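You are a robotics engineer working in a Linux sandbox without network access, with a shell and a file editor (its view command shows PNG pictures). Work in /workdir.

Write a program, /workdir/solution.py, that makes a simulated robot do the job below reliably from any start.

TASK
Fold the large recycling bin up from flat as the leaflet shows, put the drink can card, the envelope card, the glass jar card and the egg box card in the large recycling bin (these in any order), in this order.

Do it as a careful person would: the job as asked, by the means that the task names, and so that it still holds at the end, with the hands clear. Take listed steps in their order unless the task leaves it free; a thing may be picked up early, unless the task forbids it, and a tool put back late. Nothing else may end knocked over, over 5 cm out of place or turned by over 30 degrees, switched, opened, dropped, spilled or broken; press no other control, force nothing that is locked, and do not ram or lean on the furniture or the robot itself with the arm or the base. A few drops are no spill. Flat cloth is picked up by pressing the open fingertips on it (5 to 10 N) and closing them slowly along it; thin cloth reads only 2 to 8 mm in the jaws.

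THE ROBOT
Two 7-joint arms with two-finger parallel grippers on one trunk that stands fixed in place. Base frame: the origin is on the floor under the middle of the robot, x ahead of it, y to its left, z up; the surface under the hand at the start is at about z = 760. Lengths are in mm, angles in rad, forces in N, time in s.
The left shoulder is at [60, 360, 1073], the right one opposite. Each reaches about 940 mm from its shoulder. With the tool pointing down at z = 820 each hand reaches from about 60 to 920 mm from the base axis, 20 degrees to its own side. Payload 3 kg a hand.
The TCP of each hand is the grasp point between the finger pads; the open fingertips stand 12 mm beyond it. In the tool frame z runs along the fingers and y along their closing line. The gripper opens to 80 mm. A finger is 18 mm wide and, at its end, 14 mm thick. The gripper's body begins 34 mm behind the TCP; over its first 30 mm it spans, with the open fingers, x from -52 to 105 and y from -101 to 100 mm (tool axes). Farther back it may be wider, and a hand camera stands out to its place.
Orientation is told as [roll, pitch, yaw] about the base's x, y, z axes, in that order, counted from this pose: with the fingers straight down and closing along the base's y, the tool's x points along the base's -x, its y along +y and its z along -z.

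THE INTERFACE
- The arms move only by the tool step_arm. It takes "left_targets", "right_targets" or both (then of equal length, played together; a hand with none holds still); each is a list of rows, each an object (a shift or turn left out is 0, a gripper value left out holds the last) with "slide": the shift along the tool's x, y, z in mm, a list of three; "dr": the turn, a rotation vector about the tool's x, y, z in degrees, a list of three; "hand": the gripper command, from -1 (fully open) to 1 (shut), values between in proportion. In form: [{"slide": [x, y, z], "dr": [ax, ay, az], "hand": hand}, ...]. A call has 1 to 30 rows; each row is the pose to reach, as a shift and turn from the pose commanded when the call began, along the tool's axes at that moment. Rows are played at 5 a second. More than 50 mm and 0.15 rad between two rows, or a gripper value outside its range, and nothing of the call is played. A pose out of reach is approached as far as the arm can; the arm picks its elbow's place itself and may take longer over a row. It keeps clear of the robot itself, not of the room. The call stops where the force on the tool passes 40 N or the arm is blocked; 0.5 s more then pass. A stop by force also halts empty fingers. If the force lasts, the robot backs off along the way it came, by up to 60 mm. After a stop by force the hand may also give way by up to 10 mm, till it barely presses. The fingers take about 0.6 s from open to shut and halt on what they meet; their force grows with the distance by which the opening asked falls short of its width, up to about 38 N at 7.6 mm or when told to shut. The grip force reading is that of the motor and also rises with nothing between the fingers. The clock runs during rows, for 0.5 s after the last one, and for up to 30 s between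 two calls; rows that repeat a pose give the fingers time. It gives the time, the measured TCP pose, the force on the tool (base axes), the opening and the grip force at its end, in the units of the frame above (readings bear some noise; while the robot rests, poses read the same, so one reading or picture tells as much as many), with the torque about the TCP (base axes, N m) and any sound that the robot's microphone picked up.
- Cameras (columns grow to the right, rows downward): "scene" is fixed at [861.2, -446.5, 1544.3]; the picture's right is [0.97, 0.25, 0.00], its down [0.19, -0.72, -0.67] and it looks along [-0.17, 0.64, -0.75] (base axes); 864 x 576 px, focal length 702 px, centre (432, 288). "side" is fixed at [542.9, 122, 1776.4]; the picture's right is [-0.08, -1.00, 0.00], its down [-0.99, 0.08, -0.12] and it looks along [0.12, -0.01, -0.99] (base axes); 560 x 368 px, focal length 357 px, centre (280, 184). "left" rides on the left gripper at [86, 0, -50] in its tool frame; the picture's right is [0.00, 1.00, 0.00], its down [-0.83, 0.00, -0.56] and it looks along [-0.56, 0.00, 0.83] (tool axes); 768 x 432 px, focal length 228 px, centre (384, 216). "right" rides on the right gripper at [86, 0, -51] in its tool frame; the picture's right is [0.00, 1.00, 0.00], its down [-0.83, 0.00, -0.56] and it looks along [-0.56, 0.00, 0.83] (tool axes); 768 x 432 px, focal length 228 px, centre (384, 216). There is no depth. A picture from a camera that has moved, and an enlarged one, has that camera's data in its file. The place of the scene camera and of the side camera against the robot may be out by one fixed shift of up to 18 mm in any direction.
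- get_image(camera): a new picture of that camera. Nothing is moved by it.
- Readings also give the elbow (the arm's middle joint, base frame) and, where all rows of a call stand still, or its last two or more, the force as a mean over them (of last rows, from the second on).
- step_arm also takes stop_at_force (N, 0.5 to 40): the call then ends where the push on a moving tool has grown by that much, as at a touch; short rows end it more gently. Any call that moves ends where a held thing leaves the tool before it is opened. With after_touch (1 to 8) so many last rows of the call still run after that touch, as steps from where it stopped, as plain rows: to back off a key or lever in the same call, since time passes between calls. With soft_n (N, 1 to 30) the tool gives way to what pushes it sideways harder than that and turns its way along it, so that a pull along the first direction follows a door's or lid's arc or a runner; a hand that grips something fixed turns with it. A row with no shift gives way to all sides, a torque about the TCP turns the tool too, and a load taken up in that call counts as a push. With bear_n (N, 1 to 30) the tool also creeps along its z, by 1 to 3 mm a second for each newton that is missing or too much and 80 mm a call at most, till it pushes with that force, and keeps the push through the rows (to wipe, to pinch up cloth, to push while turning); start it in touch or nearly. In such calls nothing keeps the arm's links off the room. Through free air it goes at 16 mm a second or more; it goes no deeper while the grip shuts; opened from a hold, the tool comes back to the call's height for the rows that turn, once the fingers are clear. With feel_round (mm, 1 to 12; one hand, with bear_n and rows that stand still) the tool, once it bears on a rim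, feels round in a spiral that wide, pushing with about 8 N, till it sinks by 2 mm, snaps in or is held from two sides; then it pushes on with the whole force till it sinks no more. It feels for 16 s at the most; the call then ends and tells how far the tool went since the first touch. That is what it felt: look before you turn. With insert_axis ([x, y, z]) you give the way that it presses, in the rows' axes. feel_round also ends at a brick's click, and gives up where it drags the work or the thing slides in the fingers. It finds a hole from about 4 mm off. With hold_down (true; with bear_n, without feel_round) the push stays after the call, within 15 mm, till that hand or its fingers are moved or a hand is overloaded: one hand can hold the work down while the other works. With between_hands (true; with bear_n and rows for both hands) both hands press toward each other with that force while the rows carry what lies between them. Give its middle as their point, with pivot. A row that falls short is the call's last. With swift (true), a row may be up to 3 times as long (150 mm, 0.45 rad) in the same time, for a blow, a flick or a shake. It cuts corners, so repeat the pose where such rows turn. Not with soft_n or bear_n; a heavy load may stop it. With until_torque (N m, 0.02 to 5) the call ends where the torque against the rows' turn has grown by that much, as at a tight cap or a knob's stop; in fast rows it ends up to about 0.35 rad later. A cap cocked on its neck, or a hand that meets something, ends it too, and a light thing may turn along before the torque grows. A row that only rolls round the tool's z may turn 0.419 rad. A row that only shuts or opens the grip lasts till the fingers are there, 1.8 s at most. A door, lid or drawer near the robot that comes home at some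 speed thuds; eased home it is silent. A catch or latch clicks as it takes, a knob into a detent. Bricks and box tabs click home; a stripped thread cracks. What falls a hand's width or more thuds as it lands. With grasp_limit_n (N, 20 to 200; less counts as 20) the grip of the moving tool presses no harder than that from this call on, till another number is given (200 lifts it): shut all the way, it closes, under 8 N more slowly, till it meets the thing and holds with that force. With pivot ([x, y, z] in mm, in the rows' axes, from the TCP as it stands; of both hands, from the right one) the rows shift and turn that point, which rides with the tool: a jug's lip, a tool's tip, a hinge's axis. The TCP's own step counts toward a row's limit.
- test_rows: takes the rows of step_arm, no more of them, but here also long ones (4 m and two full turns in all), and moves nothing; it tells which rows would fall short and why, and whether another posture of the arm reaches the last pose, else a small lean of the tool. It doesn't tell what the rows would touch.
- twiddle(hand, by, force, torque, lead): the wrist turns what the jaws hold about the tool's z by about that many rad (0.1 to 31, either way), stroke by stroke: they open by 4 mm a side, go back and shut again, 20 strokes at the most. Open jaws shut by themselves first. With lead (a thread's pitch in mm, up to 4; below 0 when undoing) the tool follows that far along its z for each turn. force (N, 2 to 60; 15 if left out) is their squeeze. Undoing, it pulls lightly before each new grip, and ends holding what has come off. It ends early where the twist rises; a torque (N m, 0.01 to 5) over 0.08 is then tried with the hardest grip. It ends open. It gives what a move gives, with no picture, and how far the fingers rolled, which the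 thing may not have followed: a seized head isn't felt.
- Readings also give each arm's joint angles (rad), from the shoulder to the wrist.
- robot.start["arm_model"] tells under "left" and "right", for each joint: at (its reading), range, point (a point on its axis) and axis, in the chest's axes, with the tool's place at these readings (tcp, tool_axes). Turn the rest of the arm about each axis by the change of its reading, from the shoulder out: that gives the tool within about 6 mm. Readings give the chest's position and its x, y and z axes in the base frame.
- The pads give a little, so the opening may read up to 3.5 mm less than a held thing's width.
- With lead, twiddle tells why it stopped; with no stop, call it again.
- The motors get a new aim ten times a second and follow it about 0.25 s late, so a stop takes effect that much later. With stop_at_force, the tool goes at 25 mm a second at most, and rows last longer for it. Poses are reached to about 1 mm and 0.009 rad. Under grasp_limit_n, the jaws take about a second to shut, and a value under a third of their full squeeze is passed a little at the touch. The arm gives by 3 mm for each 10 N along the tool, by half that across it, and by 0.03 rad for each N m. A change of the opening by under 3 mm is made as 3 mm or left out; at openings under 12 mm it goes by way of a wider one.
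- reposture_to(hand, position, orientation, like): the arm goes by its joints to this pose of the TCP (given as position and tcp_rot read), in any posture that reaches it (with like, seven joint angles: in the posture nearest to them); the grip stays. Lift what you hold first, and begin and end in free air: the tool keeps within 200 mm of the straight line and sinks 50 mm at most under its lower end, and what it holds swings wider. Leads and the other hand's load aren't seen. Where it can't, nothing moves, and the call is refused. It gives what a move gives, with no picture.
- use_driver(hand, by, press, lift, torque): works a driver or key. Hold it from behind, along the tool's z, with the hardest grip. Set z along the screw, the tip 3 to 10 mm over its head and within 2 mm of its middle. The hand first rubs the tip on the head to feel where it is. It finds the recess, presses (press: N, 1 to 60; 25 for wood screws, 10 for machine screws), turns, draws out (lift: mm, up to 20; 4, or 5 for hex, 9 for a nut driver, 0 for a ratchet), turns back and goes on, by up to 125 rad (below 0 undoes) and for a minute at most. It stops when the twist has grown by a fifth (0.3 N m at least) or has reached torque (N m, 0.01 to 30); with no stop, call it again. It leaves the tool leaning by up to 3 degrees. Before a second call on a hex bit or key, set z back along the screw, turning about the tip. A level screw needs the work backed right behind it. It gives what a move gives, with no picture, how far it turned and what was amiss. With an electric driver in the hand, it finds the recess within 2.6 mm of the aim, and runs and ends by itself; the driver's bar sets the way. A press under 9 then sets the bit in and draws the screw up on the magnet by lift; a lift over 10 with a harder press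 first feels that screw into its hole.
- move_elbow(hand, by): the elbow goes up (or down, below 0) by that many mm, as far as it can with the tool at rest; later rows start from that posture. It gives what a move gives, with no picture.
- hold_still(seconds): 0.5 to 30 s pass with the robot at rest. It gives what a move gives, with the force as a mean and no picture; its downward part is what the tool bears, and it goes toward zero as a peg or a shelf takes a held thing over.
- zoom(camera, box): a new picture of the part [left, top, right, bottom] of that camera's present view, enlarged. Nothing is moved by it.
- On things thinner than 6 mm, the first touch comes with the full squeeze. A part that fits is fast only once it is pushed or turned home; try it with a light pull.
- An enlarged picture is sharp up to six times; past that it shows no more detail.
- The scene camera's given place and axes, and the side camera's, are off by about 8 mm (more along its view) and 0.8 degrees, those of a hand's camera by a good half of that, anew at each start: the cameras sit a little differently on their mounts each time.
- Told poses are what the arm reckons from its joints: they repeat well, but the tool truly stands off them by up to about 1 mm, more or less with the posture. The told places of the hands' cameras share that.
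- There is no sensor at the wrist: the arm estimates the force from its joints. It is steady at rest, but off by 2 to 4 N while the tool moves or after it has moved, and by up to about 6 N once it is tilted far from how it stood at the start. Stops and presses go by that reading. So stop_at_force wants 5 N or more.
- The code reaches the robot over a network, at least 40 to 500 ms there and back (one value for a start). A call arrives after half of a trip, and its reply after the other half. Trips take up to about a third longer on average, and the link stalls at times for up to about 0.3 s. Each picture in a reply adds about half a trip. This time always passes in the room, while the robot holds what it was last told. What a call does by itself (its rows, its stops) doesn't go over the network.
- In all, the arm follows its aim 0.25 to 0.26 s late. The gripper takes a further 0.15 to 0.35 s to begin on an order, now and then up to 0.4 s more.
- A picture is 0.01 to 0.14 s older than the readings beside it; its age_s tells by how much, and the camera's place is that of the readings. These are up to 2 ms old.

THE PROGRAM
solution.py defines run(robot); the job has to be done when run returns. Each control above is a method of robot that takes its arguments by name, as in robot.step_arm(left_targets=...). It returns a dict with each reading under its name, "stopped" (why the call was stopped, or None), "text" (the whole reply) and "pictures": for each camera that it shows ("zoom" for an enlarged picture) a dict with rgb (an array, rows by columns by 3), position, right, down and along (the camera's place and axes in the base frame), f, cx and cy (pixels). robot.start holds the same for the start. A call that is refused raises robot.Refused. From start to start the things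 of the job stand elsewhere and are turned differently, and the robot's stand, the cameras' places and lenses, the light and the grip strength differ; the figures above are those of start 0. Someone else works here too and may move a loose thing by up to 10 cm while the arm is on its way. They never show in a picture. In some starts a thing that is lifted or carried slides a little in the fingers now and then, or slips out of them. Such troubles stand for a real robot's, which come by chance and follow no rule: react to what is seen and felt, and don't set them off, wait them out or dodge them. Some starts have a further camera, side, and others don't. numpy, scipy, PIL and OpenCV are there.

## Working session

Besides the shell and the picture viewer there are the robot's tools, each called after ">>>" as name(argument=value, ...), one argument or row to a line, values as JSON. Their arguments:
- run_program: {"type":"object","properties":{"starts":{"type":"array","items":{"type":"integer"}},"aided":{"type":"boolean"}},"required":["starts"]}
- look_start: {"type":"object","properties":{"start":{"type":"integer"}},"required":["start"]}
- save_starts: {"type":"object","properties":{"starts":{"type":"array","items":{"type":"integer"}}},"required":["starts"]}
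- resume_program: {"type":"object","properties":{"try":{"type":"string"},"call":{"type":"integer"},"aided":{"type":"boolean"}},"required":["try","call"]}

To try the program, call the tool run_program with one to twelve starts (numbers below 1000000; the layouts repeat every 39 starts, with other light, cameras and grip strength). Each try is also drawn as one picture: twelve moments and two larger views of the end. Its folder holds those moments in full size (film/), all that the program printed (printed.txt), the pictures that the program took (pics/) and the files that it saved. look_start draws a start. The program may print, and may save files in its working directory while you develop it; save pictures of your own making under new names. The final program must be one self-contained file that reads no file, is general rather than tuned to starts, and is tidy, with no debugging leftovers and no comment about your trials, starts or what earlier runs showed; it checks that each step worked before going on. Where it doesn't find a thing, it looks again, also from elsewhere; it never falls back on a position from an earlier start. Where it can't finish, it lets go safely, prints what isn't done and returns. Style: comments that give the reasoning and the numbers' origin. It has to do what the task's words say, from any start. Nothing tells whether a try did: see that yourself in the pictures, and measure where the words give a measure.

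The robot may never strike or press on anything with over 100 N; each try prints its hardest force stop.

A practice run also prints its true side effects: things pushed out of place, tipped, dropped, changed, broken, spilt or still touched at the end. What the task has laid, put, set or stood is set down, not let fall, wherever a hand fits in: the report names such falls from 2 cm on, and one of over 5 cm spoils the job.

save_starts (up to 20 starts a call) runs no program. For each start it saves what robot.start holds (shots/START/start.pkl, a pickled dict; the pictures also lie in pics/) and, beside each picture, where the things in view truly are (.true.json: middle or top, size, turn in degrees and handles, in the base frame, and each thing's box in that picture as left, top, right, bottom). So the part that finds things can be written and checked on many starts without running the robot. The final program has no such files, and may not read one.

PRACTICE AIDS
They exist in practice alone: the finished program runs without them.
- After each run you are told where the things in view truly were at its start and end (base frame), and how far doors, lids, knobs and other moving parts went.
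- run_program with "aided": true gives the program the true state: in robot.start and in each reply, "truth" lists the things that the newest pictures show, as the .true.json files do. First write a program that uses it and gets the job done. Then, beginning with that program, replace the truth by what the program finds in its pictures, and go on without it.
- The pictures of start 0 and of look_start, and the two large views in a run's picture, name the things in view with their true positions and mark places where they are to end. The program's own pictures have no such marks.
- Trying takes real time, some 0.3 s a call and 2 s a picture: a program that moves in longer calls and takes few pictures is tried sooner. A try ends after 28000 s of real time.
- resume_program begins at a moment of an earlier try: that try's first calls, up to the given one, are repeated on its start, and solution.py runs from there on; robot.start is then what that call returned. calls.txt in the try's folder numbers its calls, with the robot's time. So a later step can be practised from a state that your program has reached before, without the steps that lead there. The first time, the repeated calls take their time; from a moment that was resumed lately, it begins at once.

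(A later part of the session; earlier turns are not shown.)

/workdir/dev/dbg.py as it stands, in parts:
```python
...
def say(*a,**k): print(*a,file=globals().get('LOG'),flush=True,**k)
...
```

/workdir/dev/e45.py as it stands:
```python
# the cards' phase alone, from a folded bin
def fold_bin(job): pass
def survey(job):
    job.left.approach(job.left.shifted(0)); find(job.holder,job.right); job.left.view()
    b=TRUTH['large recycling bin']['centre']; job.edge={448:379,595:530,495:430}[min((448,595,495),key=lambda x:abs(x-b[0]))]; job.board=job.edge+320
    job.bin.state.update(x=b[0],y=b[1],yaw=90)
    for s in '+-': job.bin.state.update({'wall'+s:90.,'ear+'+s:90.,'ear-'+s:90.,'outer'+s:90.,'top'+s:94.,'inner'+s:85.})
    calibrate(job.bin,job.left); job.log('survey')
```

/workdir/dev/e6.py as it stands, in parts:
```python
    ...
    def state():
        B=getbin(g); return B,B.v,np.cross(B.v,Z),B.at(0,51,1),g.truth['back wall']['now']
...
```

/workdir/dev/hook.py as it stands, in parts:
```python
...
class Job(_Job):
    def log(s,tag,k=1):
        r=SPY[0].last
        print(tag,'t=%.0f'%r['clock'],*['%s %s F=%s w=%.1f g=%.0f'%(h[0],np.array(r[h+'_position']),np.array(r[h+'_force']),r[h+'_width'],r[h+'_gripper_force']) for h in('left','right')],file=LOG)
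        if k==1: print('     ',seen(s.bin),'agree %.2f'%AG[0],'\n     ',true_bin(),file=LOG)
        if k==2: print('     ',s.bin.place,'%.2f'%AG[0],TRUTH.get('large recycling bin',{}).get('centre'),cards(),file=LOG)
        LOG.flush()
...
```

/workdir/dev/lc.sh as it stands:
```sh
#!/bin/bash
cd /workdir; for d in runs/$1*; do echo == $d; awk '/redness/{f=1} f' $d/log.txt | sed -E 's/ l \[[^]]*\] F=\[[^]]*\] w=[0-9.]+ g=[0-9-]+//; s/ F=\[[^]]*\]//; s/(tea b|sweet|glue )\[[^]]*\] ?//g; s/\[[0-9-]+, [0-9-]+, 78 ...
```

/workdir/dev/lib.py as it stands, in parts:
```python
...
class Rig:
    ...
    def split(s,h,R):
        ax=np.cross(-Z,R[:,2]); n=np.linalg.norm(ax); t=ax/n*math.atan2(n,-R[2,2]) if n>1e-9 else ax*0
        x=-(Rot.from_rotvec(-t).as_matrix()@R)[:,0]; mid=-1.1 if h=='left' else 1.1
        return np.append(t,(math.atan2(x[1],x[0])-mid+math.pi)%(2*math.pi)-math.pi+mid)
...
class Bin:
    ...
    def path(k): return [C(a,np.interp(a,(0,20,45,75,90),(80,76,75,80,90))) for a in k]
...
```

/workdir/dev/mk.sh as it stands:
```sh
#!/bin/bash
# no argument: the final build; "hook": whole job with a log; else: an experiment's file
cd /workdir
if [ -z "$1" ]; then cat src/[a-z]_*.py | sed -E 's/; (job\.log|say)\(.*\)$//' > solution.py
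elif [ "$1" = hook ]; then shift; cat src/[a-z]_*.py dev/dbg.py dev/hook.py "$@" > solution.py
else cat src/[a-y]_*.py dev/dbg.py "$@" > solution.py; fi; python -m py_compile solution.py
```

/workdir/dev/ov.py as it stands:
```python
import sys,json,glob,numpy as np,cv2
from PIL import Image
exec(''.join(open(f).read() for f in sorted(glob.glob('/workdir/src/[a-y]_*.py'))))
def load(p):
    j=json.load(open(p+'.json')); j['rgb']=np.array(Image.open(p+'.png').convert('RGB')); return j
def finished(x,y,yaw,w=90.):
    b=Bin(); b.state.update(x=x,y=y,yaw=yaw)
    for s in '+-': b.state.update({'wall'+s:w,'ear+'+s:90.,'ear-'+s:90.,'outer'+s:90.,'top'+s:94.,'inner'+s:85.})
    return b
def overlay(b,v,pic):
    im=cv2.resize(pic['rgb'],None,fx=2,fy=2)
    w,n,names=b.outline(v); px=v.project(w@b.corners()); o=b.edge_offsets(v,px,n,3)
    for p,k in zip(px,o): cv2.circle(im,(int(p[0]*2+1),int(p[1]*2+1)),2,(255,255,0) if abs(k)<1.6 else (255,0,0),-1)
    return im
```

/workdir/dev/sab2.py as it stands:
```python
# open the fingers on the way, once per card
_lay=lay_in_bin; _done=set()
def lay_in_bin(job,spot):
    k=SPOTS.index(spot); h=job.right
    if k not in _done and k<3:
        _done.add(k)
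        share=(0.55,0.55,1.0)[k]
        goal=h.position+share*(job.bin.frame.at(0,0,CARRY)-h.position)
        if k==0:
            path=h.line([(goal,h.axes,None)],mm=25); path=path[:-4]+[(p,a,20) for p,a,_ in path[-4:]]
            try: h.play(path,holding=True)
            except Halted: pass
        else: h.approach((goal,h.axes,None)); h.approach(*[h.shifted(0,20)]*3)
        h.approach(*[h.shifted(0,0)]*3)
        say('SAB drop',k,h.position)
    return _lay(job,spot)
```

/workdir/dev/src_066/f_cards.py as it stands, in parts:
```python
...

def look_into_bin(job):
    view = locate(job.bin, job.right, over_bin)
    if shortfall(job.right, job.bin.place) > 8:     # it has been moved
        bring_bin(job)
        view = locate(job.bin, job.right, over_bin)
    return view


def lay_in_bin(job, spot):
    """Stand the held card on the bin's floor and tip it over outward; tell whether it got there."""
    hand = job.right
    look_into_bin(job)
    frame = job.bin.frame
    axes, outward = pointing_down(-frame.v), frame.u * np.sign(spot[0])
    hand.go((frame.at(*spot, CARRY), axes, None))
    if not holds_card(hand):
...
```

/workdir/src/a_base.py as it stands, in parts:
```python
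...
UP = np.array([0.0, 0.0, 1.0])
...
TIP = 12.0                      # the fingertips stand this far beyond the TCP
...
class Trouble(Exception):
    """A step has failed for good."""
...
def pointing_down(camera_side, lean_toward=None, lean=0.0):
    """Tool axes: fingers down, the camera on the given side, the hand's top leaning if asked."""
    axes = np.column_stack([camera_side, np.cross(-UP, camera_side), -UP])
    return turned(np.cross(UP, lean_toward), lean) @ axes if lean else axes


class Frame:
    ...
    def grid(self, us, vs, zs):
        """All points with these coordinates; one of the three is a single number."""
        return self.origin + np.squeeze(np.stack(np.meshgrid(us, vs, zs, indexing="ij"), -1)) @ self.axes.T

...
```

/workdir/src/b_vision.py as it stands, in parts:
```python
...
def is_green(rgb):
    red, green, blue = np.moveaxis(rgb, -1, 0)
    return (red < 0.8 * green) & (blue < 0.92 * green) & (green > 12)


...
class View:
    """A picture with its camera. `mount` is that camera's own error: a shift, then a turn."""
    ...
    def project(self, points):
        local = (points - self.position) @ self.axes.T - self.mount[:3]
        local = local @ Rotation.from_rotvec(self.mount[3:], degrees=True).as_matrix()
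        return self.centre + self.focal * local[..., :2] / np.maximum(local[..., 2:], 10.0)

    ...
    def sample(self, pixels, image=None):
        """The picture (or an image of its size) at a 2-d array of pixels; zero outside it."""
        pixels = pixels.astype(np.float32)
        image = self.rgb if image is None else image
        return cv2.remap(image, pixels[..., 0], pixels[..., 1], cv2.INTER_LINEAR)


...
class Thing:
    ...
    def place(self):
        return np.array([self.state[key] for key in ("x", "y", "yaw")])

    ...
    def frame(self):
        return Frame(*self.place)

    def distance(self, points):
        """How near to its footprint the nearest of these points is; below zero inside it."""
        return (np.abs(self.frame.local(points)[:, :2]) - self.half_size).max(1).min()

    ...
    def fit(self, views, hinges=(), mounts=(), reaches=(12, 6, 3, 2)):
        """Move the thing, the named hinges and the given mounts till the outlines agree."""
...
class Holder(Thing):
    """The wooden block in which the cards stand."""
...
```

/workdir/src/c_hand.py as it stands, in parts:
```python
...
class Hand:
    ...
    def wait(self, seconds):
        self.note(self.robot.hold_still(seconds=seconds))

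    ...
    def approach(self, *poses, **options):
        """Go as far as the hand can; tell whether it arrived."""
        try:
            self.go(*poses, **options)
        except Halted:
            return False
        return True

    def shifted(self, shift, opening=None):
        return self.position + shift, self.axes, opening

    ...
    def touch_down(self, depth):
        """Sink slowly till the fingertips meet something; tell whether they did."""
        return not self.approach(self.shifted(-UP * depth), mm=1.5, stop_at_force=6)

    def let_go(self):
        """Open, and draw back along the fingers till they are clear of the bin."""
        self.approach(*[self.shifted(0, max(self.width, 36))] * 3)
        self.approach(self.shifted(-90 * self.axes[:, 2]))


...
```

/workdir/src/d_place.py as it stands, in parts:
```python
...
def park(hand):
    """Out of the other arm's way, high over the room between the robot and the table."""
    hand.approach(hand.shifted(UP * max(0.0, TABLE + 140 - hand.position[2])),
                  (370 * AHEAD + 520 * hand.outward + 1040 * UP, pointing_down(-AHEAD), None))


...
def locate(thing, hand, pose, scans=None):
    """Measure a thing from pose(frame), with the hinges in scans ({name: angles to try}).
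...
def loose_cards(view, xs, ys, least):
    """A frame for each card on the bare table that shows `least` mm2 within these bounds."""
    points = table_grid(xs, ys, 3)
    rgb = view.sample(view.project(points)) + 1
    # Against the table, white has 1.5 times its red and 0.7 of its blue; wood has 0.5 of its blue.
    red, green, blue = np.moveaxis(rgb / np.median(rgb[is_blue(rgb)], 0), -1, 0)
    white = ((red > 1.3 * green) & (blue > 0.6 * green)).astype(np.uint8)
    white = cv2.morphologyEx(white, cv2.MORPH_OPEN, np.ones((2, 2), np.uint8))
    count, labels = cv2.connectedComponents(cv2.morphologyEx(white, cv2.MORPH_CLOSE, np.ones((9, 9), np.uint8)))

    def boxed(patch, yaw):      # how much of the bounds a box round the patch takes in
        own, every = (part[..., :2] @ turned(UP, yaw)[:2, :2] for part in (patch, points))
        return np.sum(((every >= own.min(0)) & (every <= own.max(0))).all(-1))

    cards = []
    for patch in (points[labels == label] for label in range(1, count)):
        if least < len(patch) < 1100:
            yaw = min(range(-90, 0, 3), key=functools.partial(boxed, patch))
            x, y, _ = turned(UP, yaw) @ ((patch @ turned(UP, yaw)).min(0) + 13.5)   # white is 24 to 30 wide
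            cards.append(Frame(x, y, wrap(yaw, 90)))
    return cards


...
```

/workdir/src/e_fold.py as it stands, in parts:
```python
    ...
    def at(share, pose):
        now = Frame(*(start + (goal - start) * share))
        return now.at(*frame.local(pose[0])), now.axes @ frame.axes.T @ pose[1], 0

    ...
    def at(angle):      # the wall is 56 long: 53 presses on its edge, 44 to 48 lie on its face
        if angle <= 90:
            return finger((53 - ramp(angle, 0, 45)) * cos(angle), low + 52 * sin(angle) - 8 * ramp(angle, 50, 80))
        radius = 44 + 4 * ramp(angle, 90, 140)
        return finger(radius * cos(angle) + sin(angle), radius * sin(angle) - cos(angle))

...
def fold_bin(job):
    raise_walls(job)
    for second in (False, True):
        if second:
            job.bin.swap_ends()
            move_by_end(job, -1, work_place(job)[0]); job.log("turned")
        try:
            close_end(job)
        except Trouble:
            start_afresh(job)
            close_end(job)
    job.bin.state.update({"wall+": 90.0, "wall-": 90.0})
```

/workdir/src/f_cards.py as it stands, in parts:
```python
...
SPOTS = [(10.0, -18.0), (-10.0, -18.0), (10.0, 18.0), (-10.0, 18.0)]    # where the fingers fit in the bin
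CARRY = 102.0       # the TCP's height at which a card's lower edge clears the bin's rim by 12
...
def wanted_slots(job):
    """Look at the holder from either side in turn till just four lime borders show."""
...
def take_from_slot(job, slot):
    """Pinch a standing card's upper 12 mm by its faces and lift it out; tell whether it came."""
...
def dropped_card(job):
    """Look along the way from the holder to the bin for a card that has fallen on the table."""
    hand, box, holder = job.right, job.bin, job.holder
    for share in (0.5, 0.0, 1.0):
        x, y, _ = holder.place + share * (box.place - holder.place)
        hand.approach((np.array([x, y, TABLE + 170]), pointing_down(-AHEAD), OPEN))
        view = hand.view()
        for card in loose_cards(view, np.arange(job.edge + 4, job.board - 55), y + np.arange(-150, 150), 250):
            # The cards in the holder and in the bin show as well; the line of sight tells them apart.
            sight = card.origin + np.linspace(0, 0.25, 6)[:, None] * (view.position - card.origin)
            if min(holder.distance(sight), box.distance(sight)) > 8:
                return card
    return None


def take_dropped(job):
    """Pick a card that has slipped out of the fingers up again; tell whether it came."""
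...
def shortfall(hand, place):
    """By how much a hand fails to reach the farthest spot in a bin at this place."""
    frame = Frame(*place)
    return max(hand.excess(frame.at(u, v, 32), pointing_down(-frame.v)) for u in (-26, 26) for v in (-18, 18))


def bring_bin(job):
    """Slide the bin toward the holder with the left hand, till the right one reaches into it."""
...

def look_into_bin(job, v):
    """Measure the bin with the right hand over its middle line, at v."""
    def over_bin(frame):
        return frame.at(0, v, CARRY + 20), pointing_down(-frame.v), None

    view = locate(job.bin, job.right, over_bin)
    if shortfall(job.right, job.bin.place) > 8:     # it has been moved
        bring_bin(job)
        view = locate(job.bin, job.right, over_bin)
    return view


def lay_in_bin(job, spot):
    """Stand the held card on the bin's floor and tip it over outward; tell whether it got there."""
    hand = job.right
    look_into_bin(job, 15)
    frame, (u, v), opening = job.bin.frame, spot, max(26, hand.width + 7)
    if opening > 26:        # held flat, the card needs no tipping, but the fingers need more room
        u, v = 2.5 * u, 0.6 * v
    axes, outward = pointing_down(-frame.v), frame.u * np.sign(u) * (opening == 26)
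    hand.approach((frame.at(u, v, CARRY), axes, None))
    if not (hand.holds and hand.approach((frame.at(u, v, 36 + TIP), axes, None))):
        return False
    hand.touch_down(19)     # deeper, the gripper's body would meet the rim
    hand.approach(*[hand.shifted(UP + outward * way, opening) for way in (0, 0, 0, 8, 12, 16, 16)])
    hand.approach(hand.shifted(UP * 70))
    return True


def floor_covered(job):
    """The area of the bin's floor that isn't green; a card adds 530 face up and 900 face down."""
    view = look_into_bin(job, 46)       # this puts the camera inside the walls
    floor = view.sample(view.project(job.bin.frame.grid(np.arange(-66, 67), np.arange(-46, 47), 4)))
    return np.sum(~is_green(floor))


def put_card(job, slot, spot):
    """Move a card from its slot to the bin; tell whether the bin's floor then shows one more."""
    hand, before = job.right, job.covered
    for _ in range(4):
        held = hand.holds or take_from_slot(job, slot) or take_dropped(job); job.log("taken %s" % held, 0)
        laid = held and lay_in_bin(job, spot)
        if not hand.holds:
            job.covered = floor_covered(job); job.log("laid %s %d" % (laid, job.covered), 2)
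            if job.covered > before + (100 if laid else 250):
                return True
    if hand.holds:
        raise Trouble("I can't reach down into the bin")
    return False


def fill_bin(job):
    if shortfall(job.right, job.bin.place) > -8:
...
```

View /workdir/dev/t.png

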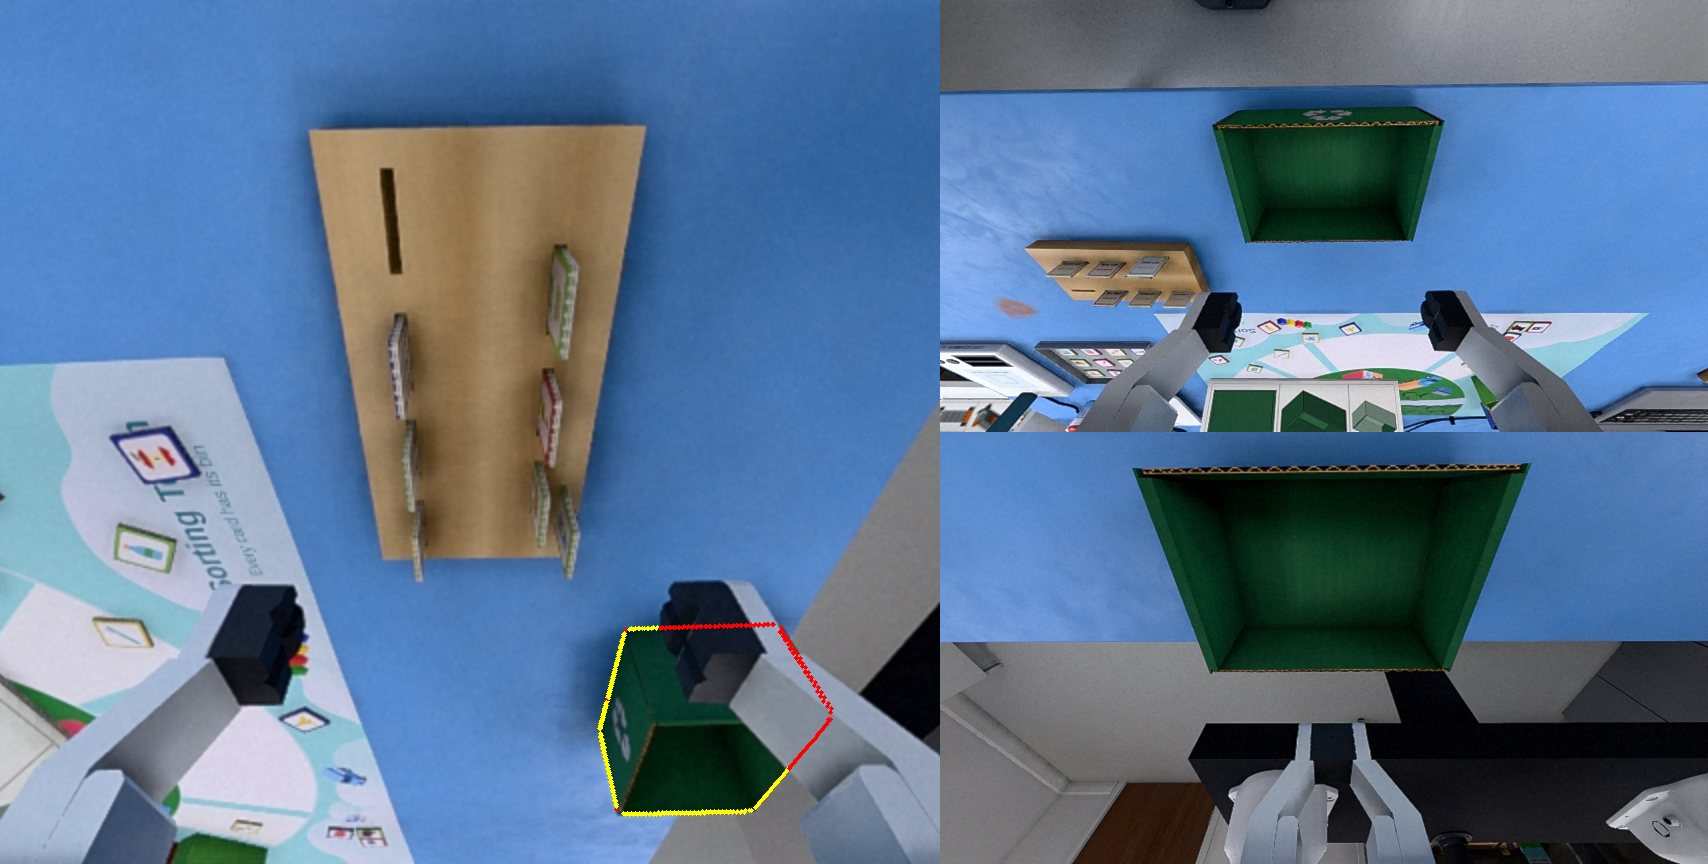

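```bash
cd /workdir && python - <<'E'
exec(open('/workdir/dev/ov.py').read())
np.set_printoptions(precision=1,suppress=True)
for run,hp,cal,views,bp in (('077_start7811',(594,18,88),(218,220,223),(231,243,246),(447,286,90)),('078_start7836',(532,-163,99),(216,218,221),(229,232,243,247,287,290,293),(494,238,90.5))):
    m=np.zeros(6); h=Holder(); h.state.update(zip(('x','y','yaw'),hp))
    vs=[View(load(f'/workdir/runs/{run}/pics/{k}_right'),m) for k in cal]
    h.fit(vs[:1],mounts=[m],reaches=(16,8,4)); print(h.fit(vs,mounts=[m],reaches=(16,8,4,2)),m)
    for k in views:
        v=View(load(f'/workdir/runs/{run}/pics/{k}_right'),m); out=[]
        for w in (90,91,92,93,94):
            b=finished(*bp,w); b.fit([v],reaches=(24,12,6)); a=b.fit([v]); out.append('%.2f %s'%(a,b.place-bp))
        print(k,v.position,' | '.join(out))
E
```

```text
0.9893617021276596 [-3.8 -2.   0.6 -0.3  0.   0.7]
231 [485.4 286.5 934.5] 0.64 [ 0.7 -0.6  0.3] | 0.72 [ 1.7 -0.6  0.3] | 0.84 [ 2.7 -0.6  0.3] | 0.61 [ 3.7 -0.6  0.3] | 0.58 [ 0.9 -0.6  0.5]
243 [519.1 285.7 933.1] 0.70 [1.7 1.2 0.3] | 0.68 [1.6 1.2 0.4] | 0.68 [1.5 1.2 0.2] | 0.64 [ 1.1  1.2 -0.1] | 0.52 [1.6 1.2 0.3]
246 [490.1 287.2 933. ] 0.57 [-1.4  2.3  0.4] | 0.64 [-0.4  2.3  0.4] | 0.65 [0.6 2.3 0.4] | 0.51 [1.7 0.1 0.4] | 0.50 [1.7 0.1 0.4]
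0.9946808510638298 [ 1.   0.7 -3.3 -0.4  0.3 -0.2]
229 [532.8 235.5 932.9] 0.50 [-1.8  1.6  0.2] | 0.65 [-0.8  1.6  0.2] | 0.67 [0.1 1.6 0.2] | 0.47 [1.1 1.6 0.2] | 0.45 [2.1 1.6 0.2]
232 [534.3 236.7 974.4] 0.77 [-1.4  0.3  0.2] | 0.83 [-0.4  0.3  0.2] | 0.94 [0.6 0.4 0.1] | 0.73 [1.9 0.4 0.2] | 0.75 [1.9 0.4 0.1]
243 [564.2 238.  934. ] 0.89 [0.8 0.1 0. ] | 0.93 [0.8 0.1 0. ] | 0.87 [ 0.4  0.2 -0.2] | 0.89 [0.1 0.1 0. ] | 0.77 [ 0.3  0.2 -0.2]
247 [535.1 236.7 932.3] 0.79 [-1.   0.   0.2] | 0.85 [-0.   0.1  0.2] | 0.98 [0.9 0.1 0.2] | 0.74 [1.9 0.1 0.2] | 0.72 [3.1 0.1 0.2]
287 [563.7 237.8 933.2] 0.86 [1.2 0.2 0.1] | 0.85 [1.2 0.2 0.1] | 0.80 [ 0.6 -0.5  0.3] | 0.76 [ 0.7 -0.5  0.3] | 0.66 [ 0.8 -0.5  0.2]
290 [534.8 238.  933.7] 0.74 [-1.6  1.1  0.2] | 0.75 [-0.6  1.2  0.2] | 0.82 [0.4 1.3 0.1] | 0.72 [1.4 1.1 0.1] | 0.71 [2.4 1.1 0.2]
293 [ 545.9 -259.6  942.6] 0.80 [-1.1  1.6 -0.8] | 0.80 [-1.1  1.6 -0.9] | 0.79 [-1.   1.6 -0.9] | 0.78 [-0.9  1.6 -0.9] | 0.79 [-0.8  1.5 -0.8]
```

```bash
cd /workdir && python - <<'E'
def sub(p,a,b):
    s=open(p).read(); assert s.count(a)==1,(p,a,s.count(a)); open(p,'w').write(s.replace(a,b))
sub('src/e_fold.py',"""    job.bin.state.update({"wall+": 90.0, "wall-": 90.0})
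""","""    job.bin.state.update({"wall+": 92.0, "wall-": 92.0})    # as they look: their cut edges aren't green
""")
sub('src/d_place.py',"if least < len(patch) < 1100:","if len(patch) > least and np.ptp(patch, axis=0).max() < 50:")
f='src/f_cards.py'
sub(f,"""        for card in loose_cards(view, np.arange(job.edge + 4, job.board - 55), y + np.arange(-150, 150), 250):
            # The cards in the holder and in the bin show as well; the line of sight tells them apart.
            sight = card.origin + np.linspace(0, 0.25, 6)[:, None] * (view.position - card.origin)
            if min(holder.distance(sight), box.distance(sight)) > 8:
                return card""","""        for card in loose_cards(view, np.arange(job.edge + 4, job.board - 55), y + np.arange(-150, 150), 250):
            # What is in the holder or the bin shows as well; the line of sight tells it apart.
            sight = card.origin + np.linspace(0, 0.35, 8)[:, None] * (view.position - card.origin)
            if min(holder.distance(sight), box.distance(sight)) > 8 and card.origin[1] < box.state["y"]:
                return card""")
sub(f,"for share in (0.5, 0.0, 1.0):","for share in (0.5, 0.2, 0.8):")
s=open(f).read()
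a=s.index('def look_into_bin'); b=s.index('def lay_in_bin')
s=s[:a]+'''def look_into_bin(job):
    """Measure the bin with the right hand's camera inside its walls; fetch it if it is too far."""
    def over_bin(frame):
        return frame.at(0, 46, 155), pointing_down(-frame.v), None

    for _ in range(2):
        if shortfall(job.right, job.bin.place) > 8:
            bring_bin(job)
        view = locate(job.bin, job.right, over_bin)
        if shortfall(job.right, job.bin.place) <= 8:
            break
    return view


'''+s[b:]
s=s.replace("look_into_bin(job, 15)","look_into_bin(job)").replace("look_into_bin(job, 46)       # this puts the camera inside the walls","look_into_bin(job)")
open(f,'w').write(s)
E
sed -i "s/'wall'+s:90./'wall'+s:92./" dev/e45.py; dev/mk.sh hook dev/sab2.py dev/e45.py
```

```text
(no output)
```

>>> resume_program(
  try="075_start7811",
  call=167,
  aided=true,
)

```text
start 7811: the program ran to its end; ended at 681 s after 232 calls; force stops 0; side effects: none; picture: runs/079_start7811/film.png
truly, at the start (base frame, mm): large recycling bin middle [520.0, 258.0, 761.0], turned 78.0 degrees; drink can card middle [619.0, -52.0, 786.0], turned 88.0 degrees; large recycling bin top [516.0, 259.0, 762.0], turned 78.0 degrees; envelope card middle [622.0, 40.0, 786.0], turned 88.0 degrees; glass jar card middle [564.0, -27.0, 786.0], turned 88.0 degrees; egg box card middle [567.0, 65.0, 786.0], turned 88.0 degrees; tea bag card middle [621.0, -6.0, 786.0], turned 88.0 degrees; glue tube card middle [566.0, 19.0, 786.0], turned 88.0 degrees; large recycling bin right front ear middle [616.0, 335.0, 761.0], turned to -0.0 degrees (shut 90.0, open 0.0); large recycling bin right outer wall middle [542.0, 360.0,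 761.0], turned to 0.0 degrees (shut 90.0, open 0.0); large recycling bin right wall top middle [548.0, 390.0, 761.0], turned to -0.0 degrees (shut 90.0, open 0.0); large recycling bin right inner wall middle [555.0, 420.0, 761.0], turned to -0.0 degrees (shut 90.0, open 0.0); card holder middle [594.0, 18.0, 769.0], turned 88.0 degrees; large recycling bin front wall middle [598.0, 241.0, 761.0], turned to -0.0 degrees (shut 90.0, open 0.0); large recycling bin right back ear middle [464.0, 368.0, 761.0], turned to -0.0 degrees (shut 90.0, open 0.0); large recycling bin back wall middle [442.0, 275.0, 761.0], turned to -0.0 degrees (shut 90.0, open 0.0)
truly, at the end (base frame, mm): large recycling bin middle [443.0, 287.0, 761.0], turned -90.0 degrees; drink can card middle [409.0, 258.0, 763.0], turned 177.0 degrees; large recycling bin top [447.0, 287.0, 762.0], turned -90.0 degrees; envelope card middle [462.0, 261.0, 763.0], turned -180.0 degrees; glass jar card middle [444.0, 288.0, 777.0], turned 89.0 degrees; egg box card middle [424.0, 261.0, 766.0], turned 176.0 degrees; large recycling bin left wall top middle [442.0, 361.0, 818.0], turned to 92.0 degrees (shut 90.0, open 0.0); large recycling bin left outer wall middle [442.0, 363.0, 790.0], turned to 89.5 degrees (shut 90.0, open 0.0); large recycling bin left inner wall middle [442.0, 358.0, 790.0], turned to 87.3 degrees (shut 90.0, open 0.0); large recycling bin front wall middle [392.0, 287.0, 790.0], turned to 90.2 degrees (shut 90.0, open 0.0); large recycling bin back wall middle [494.0, 288.0, 790.0], turned to 90.0 degrees (shut 90.0, open 0.0); large recycling bin right wall top middle [443.0, 214.0, 818.0], turned to 91.2 degrees (shut 90.0, open 0.0); large recycling bin right front ear middle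 [414.0, 214.0, 788.0], turned to 89.4 degrees (shut 90.0, open 0.0); large recycling bin right inner wall middle [443.0, 217.0, 790.0], turned to 88.1 degrees (shut 90.0, open 0.0); large recycling bin right outer wall middle [443.0, 211.0, 790.0], turned to 89.5 degrees (shut 90.0, open 0.0); large recycling bin right back ear middle [472.0, 214.0, 788.0], turned to 89.4 degrees (shut 90.0, open 0.0)
truly, parts that move: large recycling bin right front ear turns from 90 (shut) to 0 (open) degrees: -0 at the start, -0 to 89.4 on the way, 89.4 at the end; large recycling bin right outer wall turns from 90 (shut) to 0 (open) degrees: 0 at the start, 0 to 89.5 on the way, 89.5 at the end; large recycling bin right wall top turns from 90 (shut) to 0 (open) degrees: -0 at the start, -0 to 91.2 on the way, 91.2 at the end; large recycling bin right inner wall turns from 90 (shut) to 0 (open) degrees: -0 at the start, -0 to 88.1 on the way, 88.1 at the end; large recycling bin front wall turns from 90 (shut) to 0 (open) degrees: -0 at the start, -0 to 90.2 on the way, 90.2 at the end; large recycling bin right back ear turns from 90 (shut) to 0 (open) degrees: -0 at the start, -0 to 89.4 on the way, 89.4 at the end; large recycling bin back wall turns from 90 (shut) to 0 (open) degrees: -0 at the start, -0 to 90 on the way, 90 at the end; large recycling bin left wall top turns from 90 (shut) to 0 (open) degrees: 91.5 at the start, 91.5 to 92.7 on the way, 92 at the end
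Not done: 1 of the four cards didn't get into the bin.
```

>>> resume_program(
  try="075_start7832",
  call=162,
  aided=true,
)

```text
start 7832: the program ran to its end; ended at 369 s after 34 calls; force stops 0; side effects: none; picture: runs/080_start7832/film.png
truly, at the start (base frame, mm): large recycling bin middle [702.0, 213.0, 761.0], turned -97.0 degrees; drink can card middle [712.0, -99.0, 786.0], turned -173.0 degrees; large recycling bin top [706.0, 213.0, 762.0], turned -97.0 degrees; envelope card middle [620.0, -109.0, 786.0], turned -173.0 degrees; glass jar card middle [695.0, -157.0, 786.0], turned -173.0 degrees; egg box card middle [604.0, -167.0, 786.0], turned -173.0 degrees; sweet wrapper card middle [574.0, -114.0, 786.0], turned -173.0 degrees; glue tube card middle [649.0, -162.0, 786.0], turned -173.0 degrees; card holder middle [646.0, -134.0, 769.0], turned -173.0 degrees; tea bag card middle [666.0, -104.0, 786.0], turned -173.0 degrees; large recycling bin left front ear middle [637.0, 318.0, 761.0], turned to -0.0 degrees (shut 90.0, open 0.0); large recycling bin front wall middle [623.0, 223.0, 761.0], turned to -0.0 degrees (shut 90.0, open 0.0); large recycling bin left outer wall middle [715.0, 317.0, 761.0], turned to 0.0 degrees (shut 90.0, open 0.0); large recycling bin left wall top middle [719.0, 347.0, 761.0], turned to -0.0 degrees (shut 90.0, open 0.0); large recycling bin left inner wall middle [723.0, 377.0, 761.0], turned to -0.0 degrees (shut 90.0, open 0.0); large recycling bin right front ear middle [613.0, 128.0, 761.0], turned to -0.0 degrees (shut 90.0, open 0.0)
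truly, at the end (base frame, mm): large recycling bin middle [595.0, 174.0, 761.0], turned 90.0 degrees; drink can card middle [712.0, -99.0, 786.0], turned -173.0 degrees; large recycling bin top [591.0, 174.0, 762.0], turned 90.0 degrees; envelope card middle [620.0, -109.0, 786.0], turned -173.0 degrees; glass jar card middle [695.0, -157.0, 786.0], turned -173.0 degrees; egg box card middle [604.0, -167.0, 786.0], turned -173.0 degrees; large recycling bin right wall top middle [595.0, 248.0, 818.0], turned to 91.3 degrees (shut 90.0, open 0.0); large recycling bin right back ear middle [566.0, 248.0, 788.0], turned to 89.4 degrees (shut 90.0, open 0.0); large recycling bin right outer wall middle [595.0, 250.0, 790.0], turned to 89.5 degrees (shut 90.0, open 0.0); large recycling bin right inner wall middle [595.0, 245.0, 790.0], turned to 88.0 degrees (shut 90.0, open 0.0)
truly, parts that move: large recycling bin left front ear turns from 90 (shut) to 0 (open) degrees: -0 at the start, -27.5 to 172.1 on the way, 89.4 at the end; large recycling bin front wall turns from 90 (shut) to 0 (open) degrees: -0 at the start, -0 to 152.9 on the way, 90.4 at the end; large recycling bin left outer wall turns from 90 (shut) to 0 (open) degrees: 0 at the start, 0 to 90.4 on the way, 89.5 at the end; large recycling bin left wall top turns from 90 (shut) to 0 (open) degrees: -0 at the start, -0 to 103.6 on the way, 92.3 at the end; large recycling bin left inner wall turns from 90 (shut) to 0 (open) degrees: -0 at the start, -0 to 97 on the way, 86.9 at the end; large recycling bin right front ear turns from 90 (shut) to 0 (open) degrees: -0 at the start, -27.5 to 172.1 on the way, 89.4 at the end; large recycling bin right outer wall turns from 90 (shut) to 0 (open) degrees: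 0 at the start, -0.1 to 90.4 on the way, 89.5 at the end; large recycling bin right wall top turns from 90 (shut) to 0 (open) degrees: -0 at the start, -1 to 103.6 on the way, 91.3 at the end
I had to stop: my views of the bin don't agree.
Not done: the bin isn't folded up, and no card is in it.
```

```bash
cd /workdir && dev/lc.sh 079; dev/lc.sh 080
```

```text
== runs/079_start7811

redness [101.3 100.8 100.2 100.4  99.8 100.1  99. ]
redness [ 61.4 101.9  62.2  91.   63.5 102.5  64.6]
empty 352 t=371 r [401.6 286.4 915. ] w=80.0 g=0 [448.6 286.   90.3] 0.91 [447.0, 286.0, 761.0] drink- envel- glass- egg b-
taken True t=381 r [618.7 -52.7 862.3] w=2.2 g=30
SAB drop 0 [524.9 133.3 861.2]
laid False 170 t=391 r [402.1 286.4 914.5] w=0.0 g=22 [447.2 287.3  90.4] 0.69 [447.0, 286.0, 761.0] drink[553, 79, 793, 90] envel- glass- egg b-
taken False t=408 r [477.3 232.4 928.4] w=80.0 g=0
laid False 252 t=414 r [400.8 286.7 915.2] w=80.0 g=0 [448.4 285.7  90.3] 0.81 [447.0, 286.0, 761.0] drink[553, 79, 793, 90] envel- glass- egg b-
taken False t=432 r [477.5 231.5 929.2] w=79.7 g=0
laid False 93 t=437 r [402.5 285.4 915.7] w=79.7 g=0 [447.8 286.9  90.3] 0.72 [447.0, 286.0, 761.0] drink[553, 79, 793, 90] envel- glass- egg b-
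taken False t=455 r [476.4 232.6 928.3] w=80.0 g=0
laid False 112 t=461 r [401.9 286.8 916.5] w=80.0 g=0 [448.1 286.2  90.3] 0.75 [447.0, 286.0, 761.0] drink[553, 79, 793, 90] envel- glass- egg b-
taken True t=471 r [622.6  39.4 861.9] w=2.2 g=30
SAB drop 1 [526.7 174.8 861.8]
laid False 255 t=482 r [402.4 284.7 914.5] w=0.0 g=22 [448.5 287.3  90.4] 0.75 [447.0, 286.0, 761.0] drink[553, 79, 793, 90] envel[526, 176, 775, 90] glass- egg b-
dropped [537.9 175.9 760. ] [ 1.  -0.1  0. ]
taken True t=532 r [537.9 175.6 861.6] w=2.8 g=18
brought t=552 r [ 370.3 -520.9 1038.1] w=2.8 g=18 x=444.0 y=287.4 yaw=90.3 wall+=92.0 ear++=90.0 ear-+=90.0 outer+=90.0 top+=94.0 inner+=85.0 wall-=92.0 ear+-=90.0 ear--=90.0 outer-=90.0 top-=94.0 inner-=85.0 agree 0.99  true [442
laid True 882 t=571 r [399.1 287.  914.7] w=25.7 g=0 [444.6 287.3  90.1] 0.92 [442.0, 288.0, 761.0] drink[553, 79, 793, 90] envel[462, 261, 763, 0] glass- egg b-
taken True t=580 r [564.9 -27.7 862. ] w=2.5 g=30
SAB drop 2 [444.5 287.3 862.5]
laid False 1308 t=591 r [398.9 288.4 914.8] w=0.0 g=21 [444.7 286.7  90.1] 0.88 [442.0, 288.0, 761.0] drink[554, 79, 793, 90] envel[462, 261, 763, 0] glass[444, 288, 777, 90] egg b-
taken False t=605 r [475.6 233.5 930.1] w=79.7 g=0
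laid False 1126 t=611 r [398.1 286.8 914.9] w=79.7 g=0 [443.1 288.9  90. ] 0.69 [442.0, 288.0, 761.0] drink[554, 79, 793, 90] envel[462, 261, 763, 0] glass[444, 288, 777, 90] egg b-
taken False t=625 r [474.3 234.6 929.2] w=79.7 g=0
laid False 1014 t=631 r [396.4 289.3 915.9] w=79.7 g=0 [444.  286.5  90.1] 0.70 [442.0, 288.0, 761.0] drink[554, 79, 793, 90] envel[462, 261, 763, 0] glass[444, 288, 777, 90] egg b-
taken False t=645 r [473.9 232.  928.8] w=79.7 g=0
laid False 1078 t=651 r [398.2 286.2 916.3] w=79.7 g=0 [443.4 288.   89.9] 0.78 [442.0, 288.0, 761.0] drink[554, 79, 793, 90] envel[462, 261, 763, 0] glass[444, 288, 777, 90] egg b-
taken True t=661 r [567.7  62.8 862.3] w=5.0 g=30
laid True 2240 t=674 r [398.4 287.2 914.6] w=26.0 g=0 [444.1 286.9  90.1] 0.90 [443.0, 287.0, 761.0] drink[409, 258, 763, 0] envel[462, 261, 763, 0] glass[444, 288, 777, 90] egg b[424, 261, 766, 0]
== runs/080_start7832
```

```bash
cd /workdir && cat > dev/t4.py <<'E'
exec(open('/workdir/dev/ov.py').read())
import os,re
np.set_printoptions(precision=1,suppress=True)
tiles=[]
for run in sys.argv[1:]:
    run=glob.glob('/workdir/runs/'+run+'*')[0]; out=[]
    for f in sorted(glob.glob(run+'/pics/*_right.json'),key=lambda f:int(os.path.basename(f).split('_')[0])):
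        j=json.load(open(f)); 
        if not(j['position'][1]>100 and j['along'][0]<-0.5 and j['position'][2]<1000): continue
        p=load(f[:-5]); v=View(p,np.zeros(6)); pos=np.array(j['position'])
        best=None
        for dx in (40,71):
            b=finished(pos[0]-dx,pos[1],90,92); b.fit([v],reaches=(24,12,6)); a=b.fit([v])
            if best is None or a>best[0]: best=(a,b,dx)
        a,b,dx=best
        if abs(pos[0]-b.place[0]-40)>14: continue
        fl=v.sample(v.project(b.frame.grid(np.arange(-66,67),np.arange(-46,47),4)))
        g=np.median(fl[...,1]); m=fl[...,0]>g
        out.append('%d/%d/%d'%((~is_green(fl)).sum(),m.sum(),(fl[...,0]>1.3*g).sum()))
        tiles.append(np.vstack([np.clip(fl*1.5,0,255),np.dstack([m*255,~is_green(fl)*255,m*0])]).astype(np.uint8))
    print(os.path.basename(run),'g=%.0f'%g,' '.join(out))
n=18; tiles+= [tiles[0]*0]*(-len(tiles)%n)
Image.fromarray(np.vstack([np.hstack(tiles[i:i+n]) for i in range(0,len(tiles),n)][:3])).save('/workdir/dev/t.png')
E
python dev/t4.py 079 078 074_start7811 074_start7825 074_start7829 074_start7830 074_start7832 074_start7833 074_start7834 074_start7835 074_start7836 074_start7837 071_start7804 071_start7815 071_start7816 071_start7819 071_start7820 071_start7821 071_start7823 071_start7826 071_start7827 071_start7828 071_start7831
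```

```text
079_start7811 g=43 316/0/0 143/0/0 121/0/0 246/0/0 94/0/0 111/0/0 147/0/0 252/0/0 206/0/0 876/851/765 1162/1103/941 1312/1132/900 1131/1127/928 999/1083/896 1080/1165/925 1121/1154/904 2262/2298/1919
078_start7836 g=40 335/0/0 161/0/0 207/0/0 1230/883/792 1360/887/810 2195/1840/1755 2730/2209/2053 3275/3051/2875
074_start7811 g=49 1326/902/807 1890/1669/1457 1883/1690/1568 3018/2650/2444 2999/2683/2533 3596/3579/3312
074_start7825 g=41 1181/855/835 1640/1624/1528 2517/2488/2373
074_start7829 g=40 976/647/499 1933/1578/1429 2586/2500/2224 3655/3449/3105
074_start7830 g=57 1047/956/925 999/962/912 1792/1795/1645 2649/2793/2617 2756/2831/2684 3496/3665/3423 3414/3708/3464
074_start7832 g=50 968/826/712 1994/1813/1718 2682/2804/2659 3689/3852/3678
074_start7833 g=57 1265/763/641 930/734/627 1995/1738/1587 1959/1728/1599 2647/2630/2311 3840/3662/3352 3400/3597/3290
074_start7834 g=52 1011/921/870 1767/1761/1641 2815/2783/2614 3414/3620/3450
074_start7835 g=38 1138/983/928 2031/1841/1702 2979/2865/2702 3761/3829/3590
074_start7836 g=45 1371/918/830 2021/1737/1560 2766/2701/2531 3741/3592/3323
074_start7837 g=55 957/854/743 1855/1879/1740 2714/2859/2692 3532/3755/3570
071_start7804 g=46 107/0/0 864/826/697 995/828/689 1886/1837/1689 1956/1863/1667 2691/2827/2563 2737/2756/2533 3692/3841/3518
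071_start7815 g=60 30/0/0 921/921/806 1027/925/821 1956/1864/1743 1969/1861/1737 2807/2882/2705 2808/2874/2697 3867/3920/3694
071_start7816 g=46 31/0/0 13/0/0 235/188/172 161/184/161 171/179/164 1666/1669/1502 1676/1656/1514 2243/2555/2366 2219/2569/2369 2211/2563/2373 3157/3509/3296 3233/3494/3286
071_start7819 g=57 58/0/0 908/865/741 926/862/739 1849/1920/1686 1855/1919/1679 2525/2946/2679 2697/2944/2660 3604/3982/3666
071_start7820 g=48 170/0/0 966/824/735 901/836/731 1866/1822/1687 1859/1833/1674 2548/2829/2592 2541/2821/2608 3576/3858/3616
071_start7821 g=41 33/0/0 727/774/688 777/781/703 1688/1725/1585 1693/1705/1585 2319/2628/2459 2265/2620/2459 3250/3565/3353
071_start7823 g=41 196/0/0 996/726/587 931/727/610 2375/1762/1600 2001/1742/1605 2518/2669/2328 2584/2703/2376 3605/3739/3332
071_start7826 g=55 2/0/0 683/781/693 713/799/676 1658/1712/1548 1679/1762/1546 2286/2716/2428 2277/2671/2467 3351/3688/3363
071_start7827 g=43 99/0/0 1101/935/917 1073/925/911 1810/1780/1677 1831/1776/1686 2777/2755/2649 2783/2764/2638 3787/3613/3440
071_start7828 g=42 176/0/0 843/792/697 872/782/698 1724/1669/1515 1745/1667/1498 2358/2573/2362 2360/2564/2376 3279/3478/3246
071_start7831 g=47 43/0/0 991/965/958 1059/971/960 1804/1833/1718 1776/1853/1747 2731/2858/2704 2768/2873/2703 3521/3744/3530
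```

View /workdir/dev/t.png

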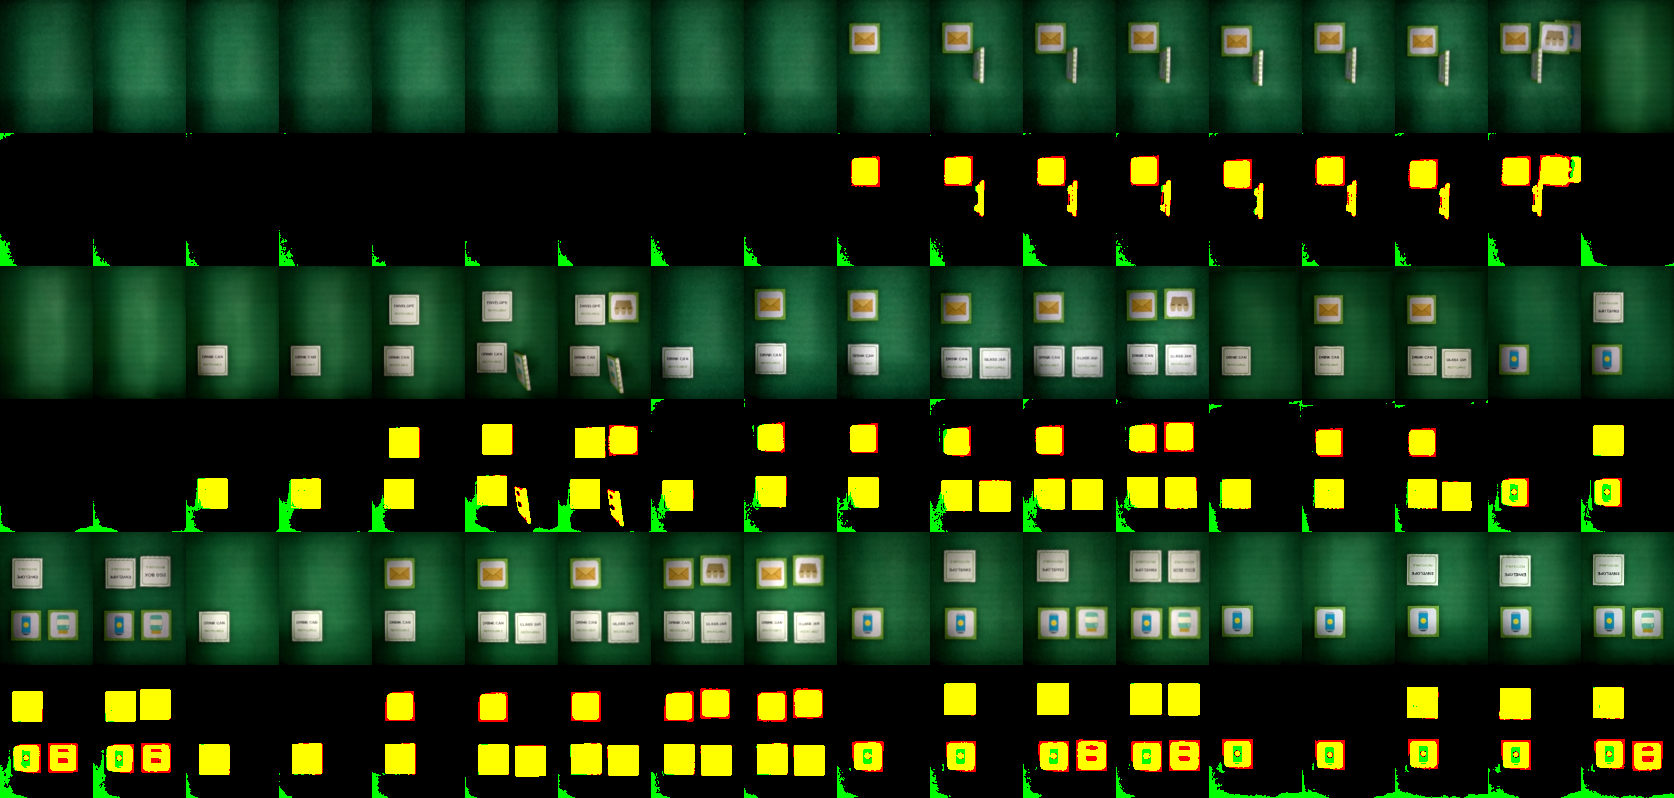

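```bash
cd /workdir && python - <<'E'
f='src/f_cards.py'; s=open(f).read()
a=s.index('def lay_in_bin')
s=s[:a]+'''def lay_in_bin(job, spot):
    """Stand the held card on the bin's floor and tip it over outward."""
    hand = job.right
    look_into_bin(job)
    frame, (u, v), opening = job.bin.frame, spot, max(26, hand.width + 7)
    if opening > 26:        # held flat, the card needs no tipping, but the fingers need more room
        u, v = 2.5 * u, 0.6 * v
    axes, outward = pointing_down(-frame.v), frame.u * np.sign(u) * (opening == 26)
    hand.approach((frame.at(u, v, CARRY), axes, None))
    if hand.holds and hand.approach((frame.at(u, v, 36 + TIP), axes, None)):
        hand.touch_down(19)     # deeper, the gripper's body would meet the rim
        hand.approach(*[hand.shifted(UP + outward * way, opening) for way in (0, 0, 0, 8, 12, 16, 16)])
    hand.approach(hand.shifted(UP * 70))


def floor_covered(job):
    """The area that cards hide of the bin's dark floor: 900 for each, or 180 if it stands on edge."""
    view = look_into_bin(job)
    floor = view.sample(view.project(job.bin.frame.grid(np.arange(-66, 67), np.arange(-46, 47), 4)))
    return np.sum(floor[..., 0] > np.median(floor[..., 1]))


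def put_card(job, slot, spot):
    """Move a card from its slot to the bin; tell whether the bin's floor then shows one more."""
    hand, before = job.right, job.covered
    for _ in range(4):
        if hand.holds or take_from_slot(job, slot) or take_dropped(job):
            lay_in_bin(job, spot)
        if not hand.holds:
            job.covered = floor_covered(job); job.log("laid %d" % job.covered, 2)
            if job.covered > before + 120:
                return True
    if hand.holds:
        raise Trouble("I can't reach down into the bin")
    return False


def fill_bin(job):
    if shortfall(job.right, job.bin.place) > -8:
        bring_bin(job)
    else:
        park(job.right)
        park(job.left)
    for slot, spot in zip(wanted_slots(job), SPOTS):
        job.cards_left -= put_card(job, slot, spot)


'''
open(f,'w').write(s)
E
cat > dev/sab3.py <<'E'
# faults in the folding, chosen by the left hand's start
_ce=crease_ear; _fe=fold_ear; _tu=tip_up; _fd=fold_end; CNT={}; MODE=[0]
def once(k,n):
    CNT[k]=CNT.get(k,0)+1; return CNT[k]==n
def crease_ear(hand,frame,side):
    if MODE[0]!=0: return _ce(hand,frame,side)
    ap=hand.approach
    def half(*poses,**o):
        hand.approach=ap; ap(*poses[:6]); say('SAB crease halted'); JOB[0].right.approach(JOB[0].right.shifted(UP*2)); return False
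    hand.approach=half; _ce(hand,frame,side)
def fold_ear(hand,frame,side):
    r=_fe(hand,frame,side)
    if MODE[0]==1 and once('e',1): say('SAB ear'); raise Trouble('x')
    if MODE[0]==2 and once('e',4): say('SAB ear'); raise Trouble('x')
    return r
def tip_up(hand,box):
    _tu(hand,box)
    if MODE[0]==1 and once('t',2): say('SAB tip'); raise Trouble('x')
_pt=press_tab
def press_tab(hand,frame):
    if MODE[0]==2 and once('p',1): say('SAB press'); hand.let_go(); hand.wait(8); raise Trouble('x')
    if MODE[0]==3 and once('p',2): say('SAB nopress'); return
    _pt(hand,frame)
JOB=[]; _sv=survey
def survey(job):
    JOB.append(job); _sv(job); MODE[0]={701:0,594:1,632:2,520:3}[min((701,594,632,520),key=lambda x:abs(x-job.bin.state['x']))]
def fill_bin(job): job.cards_left=0
E
dev/mk.sh hook dev/sab3.py
```

```text
(no output)
```

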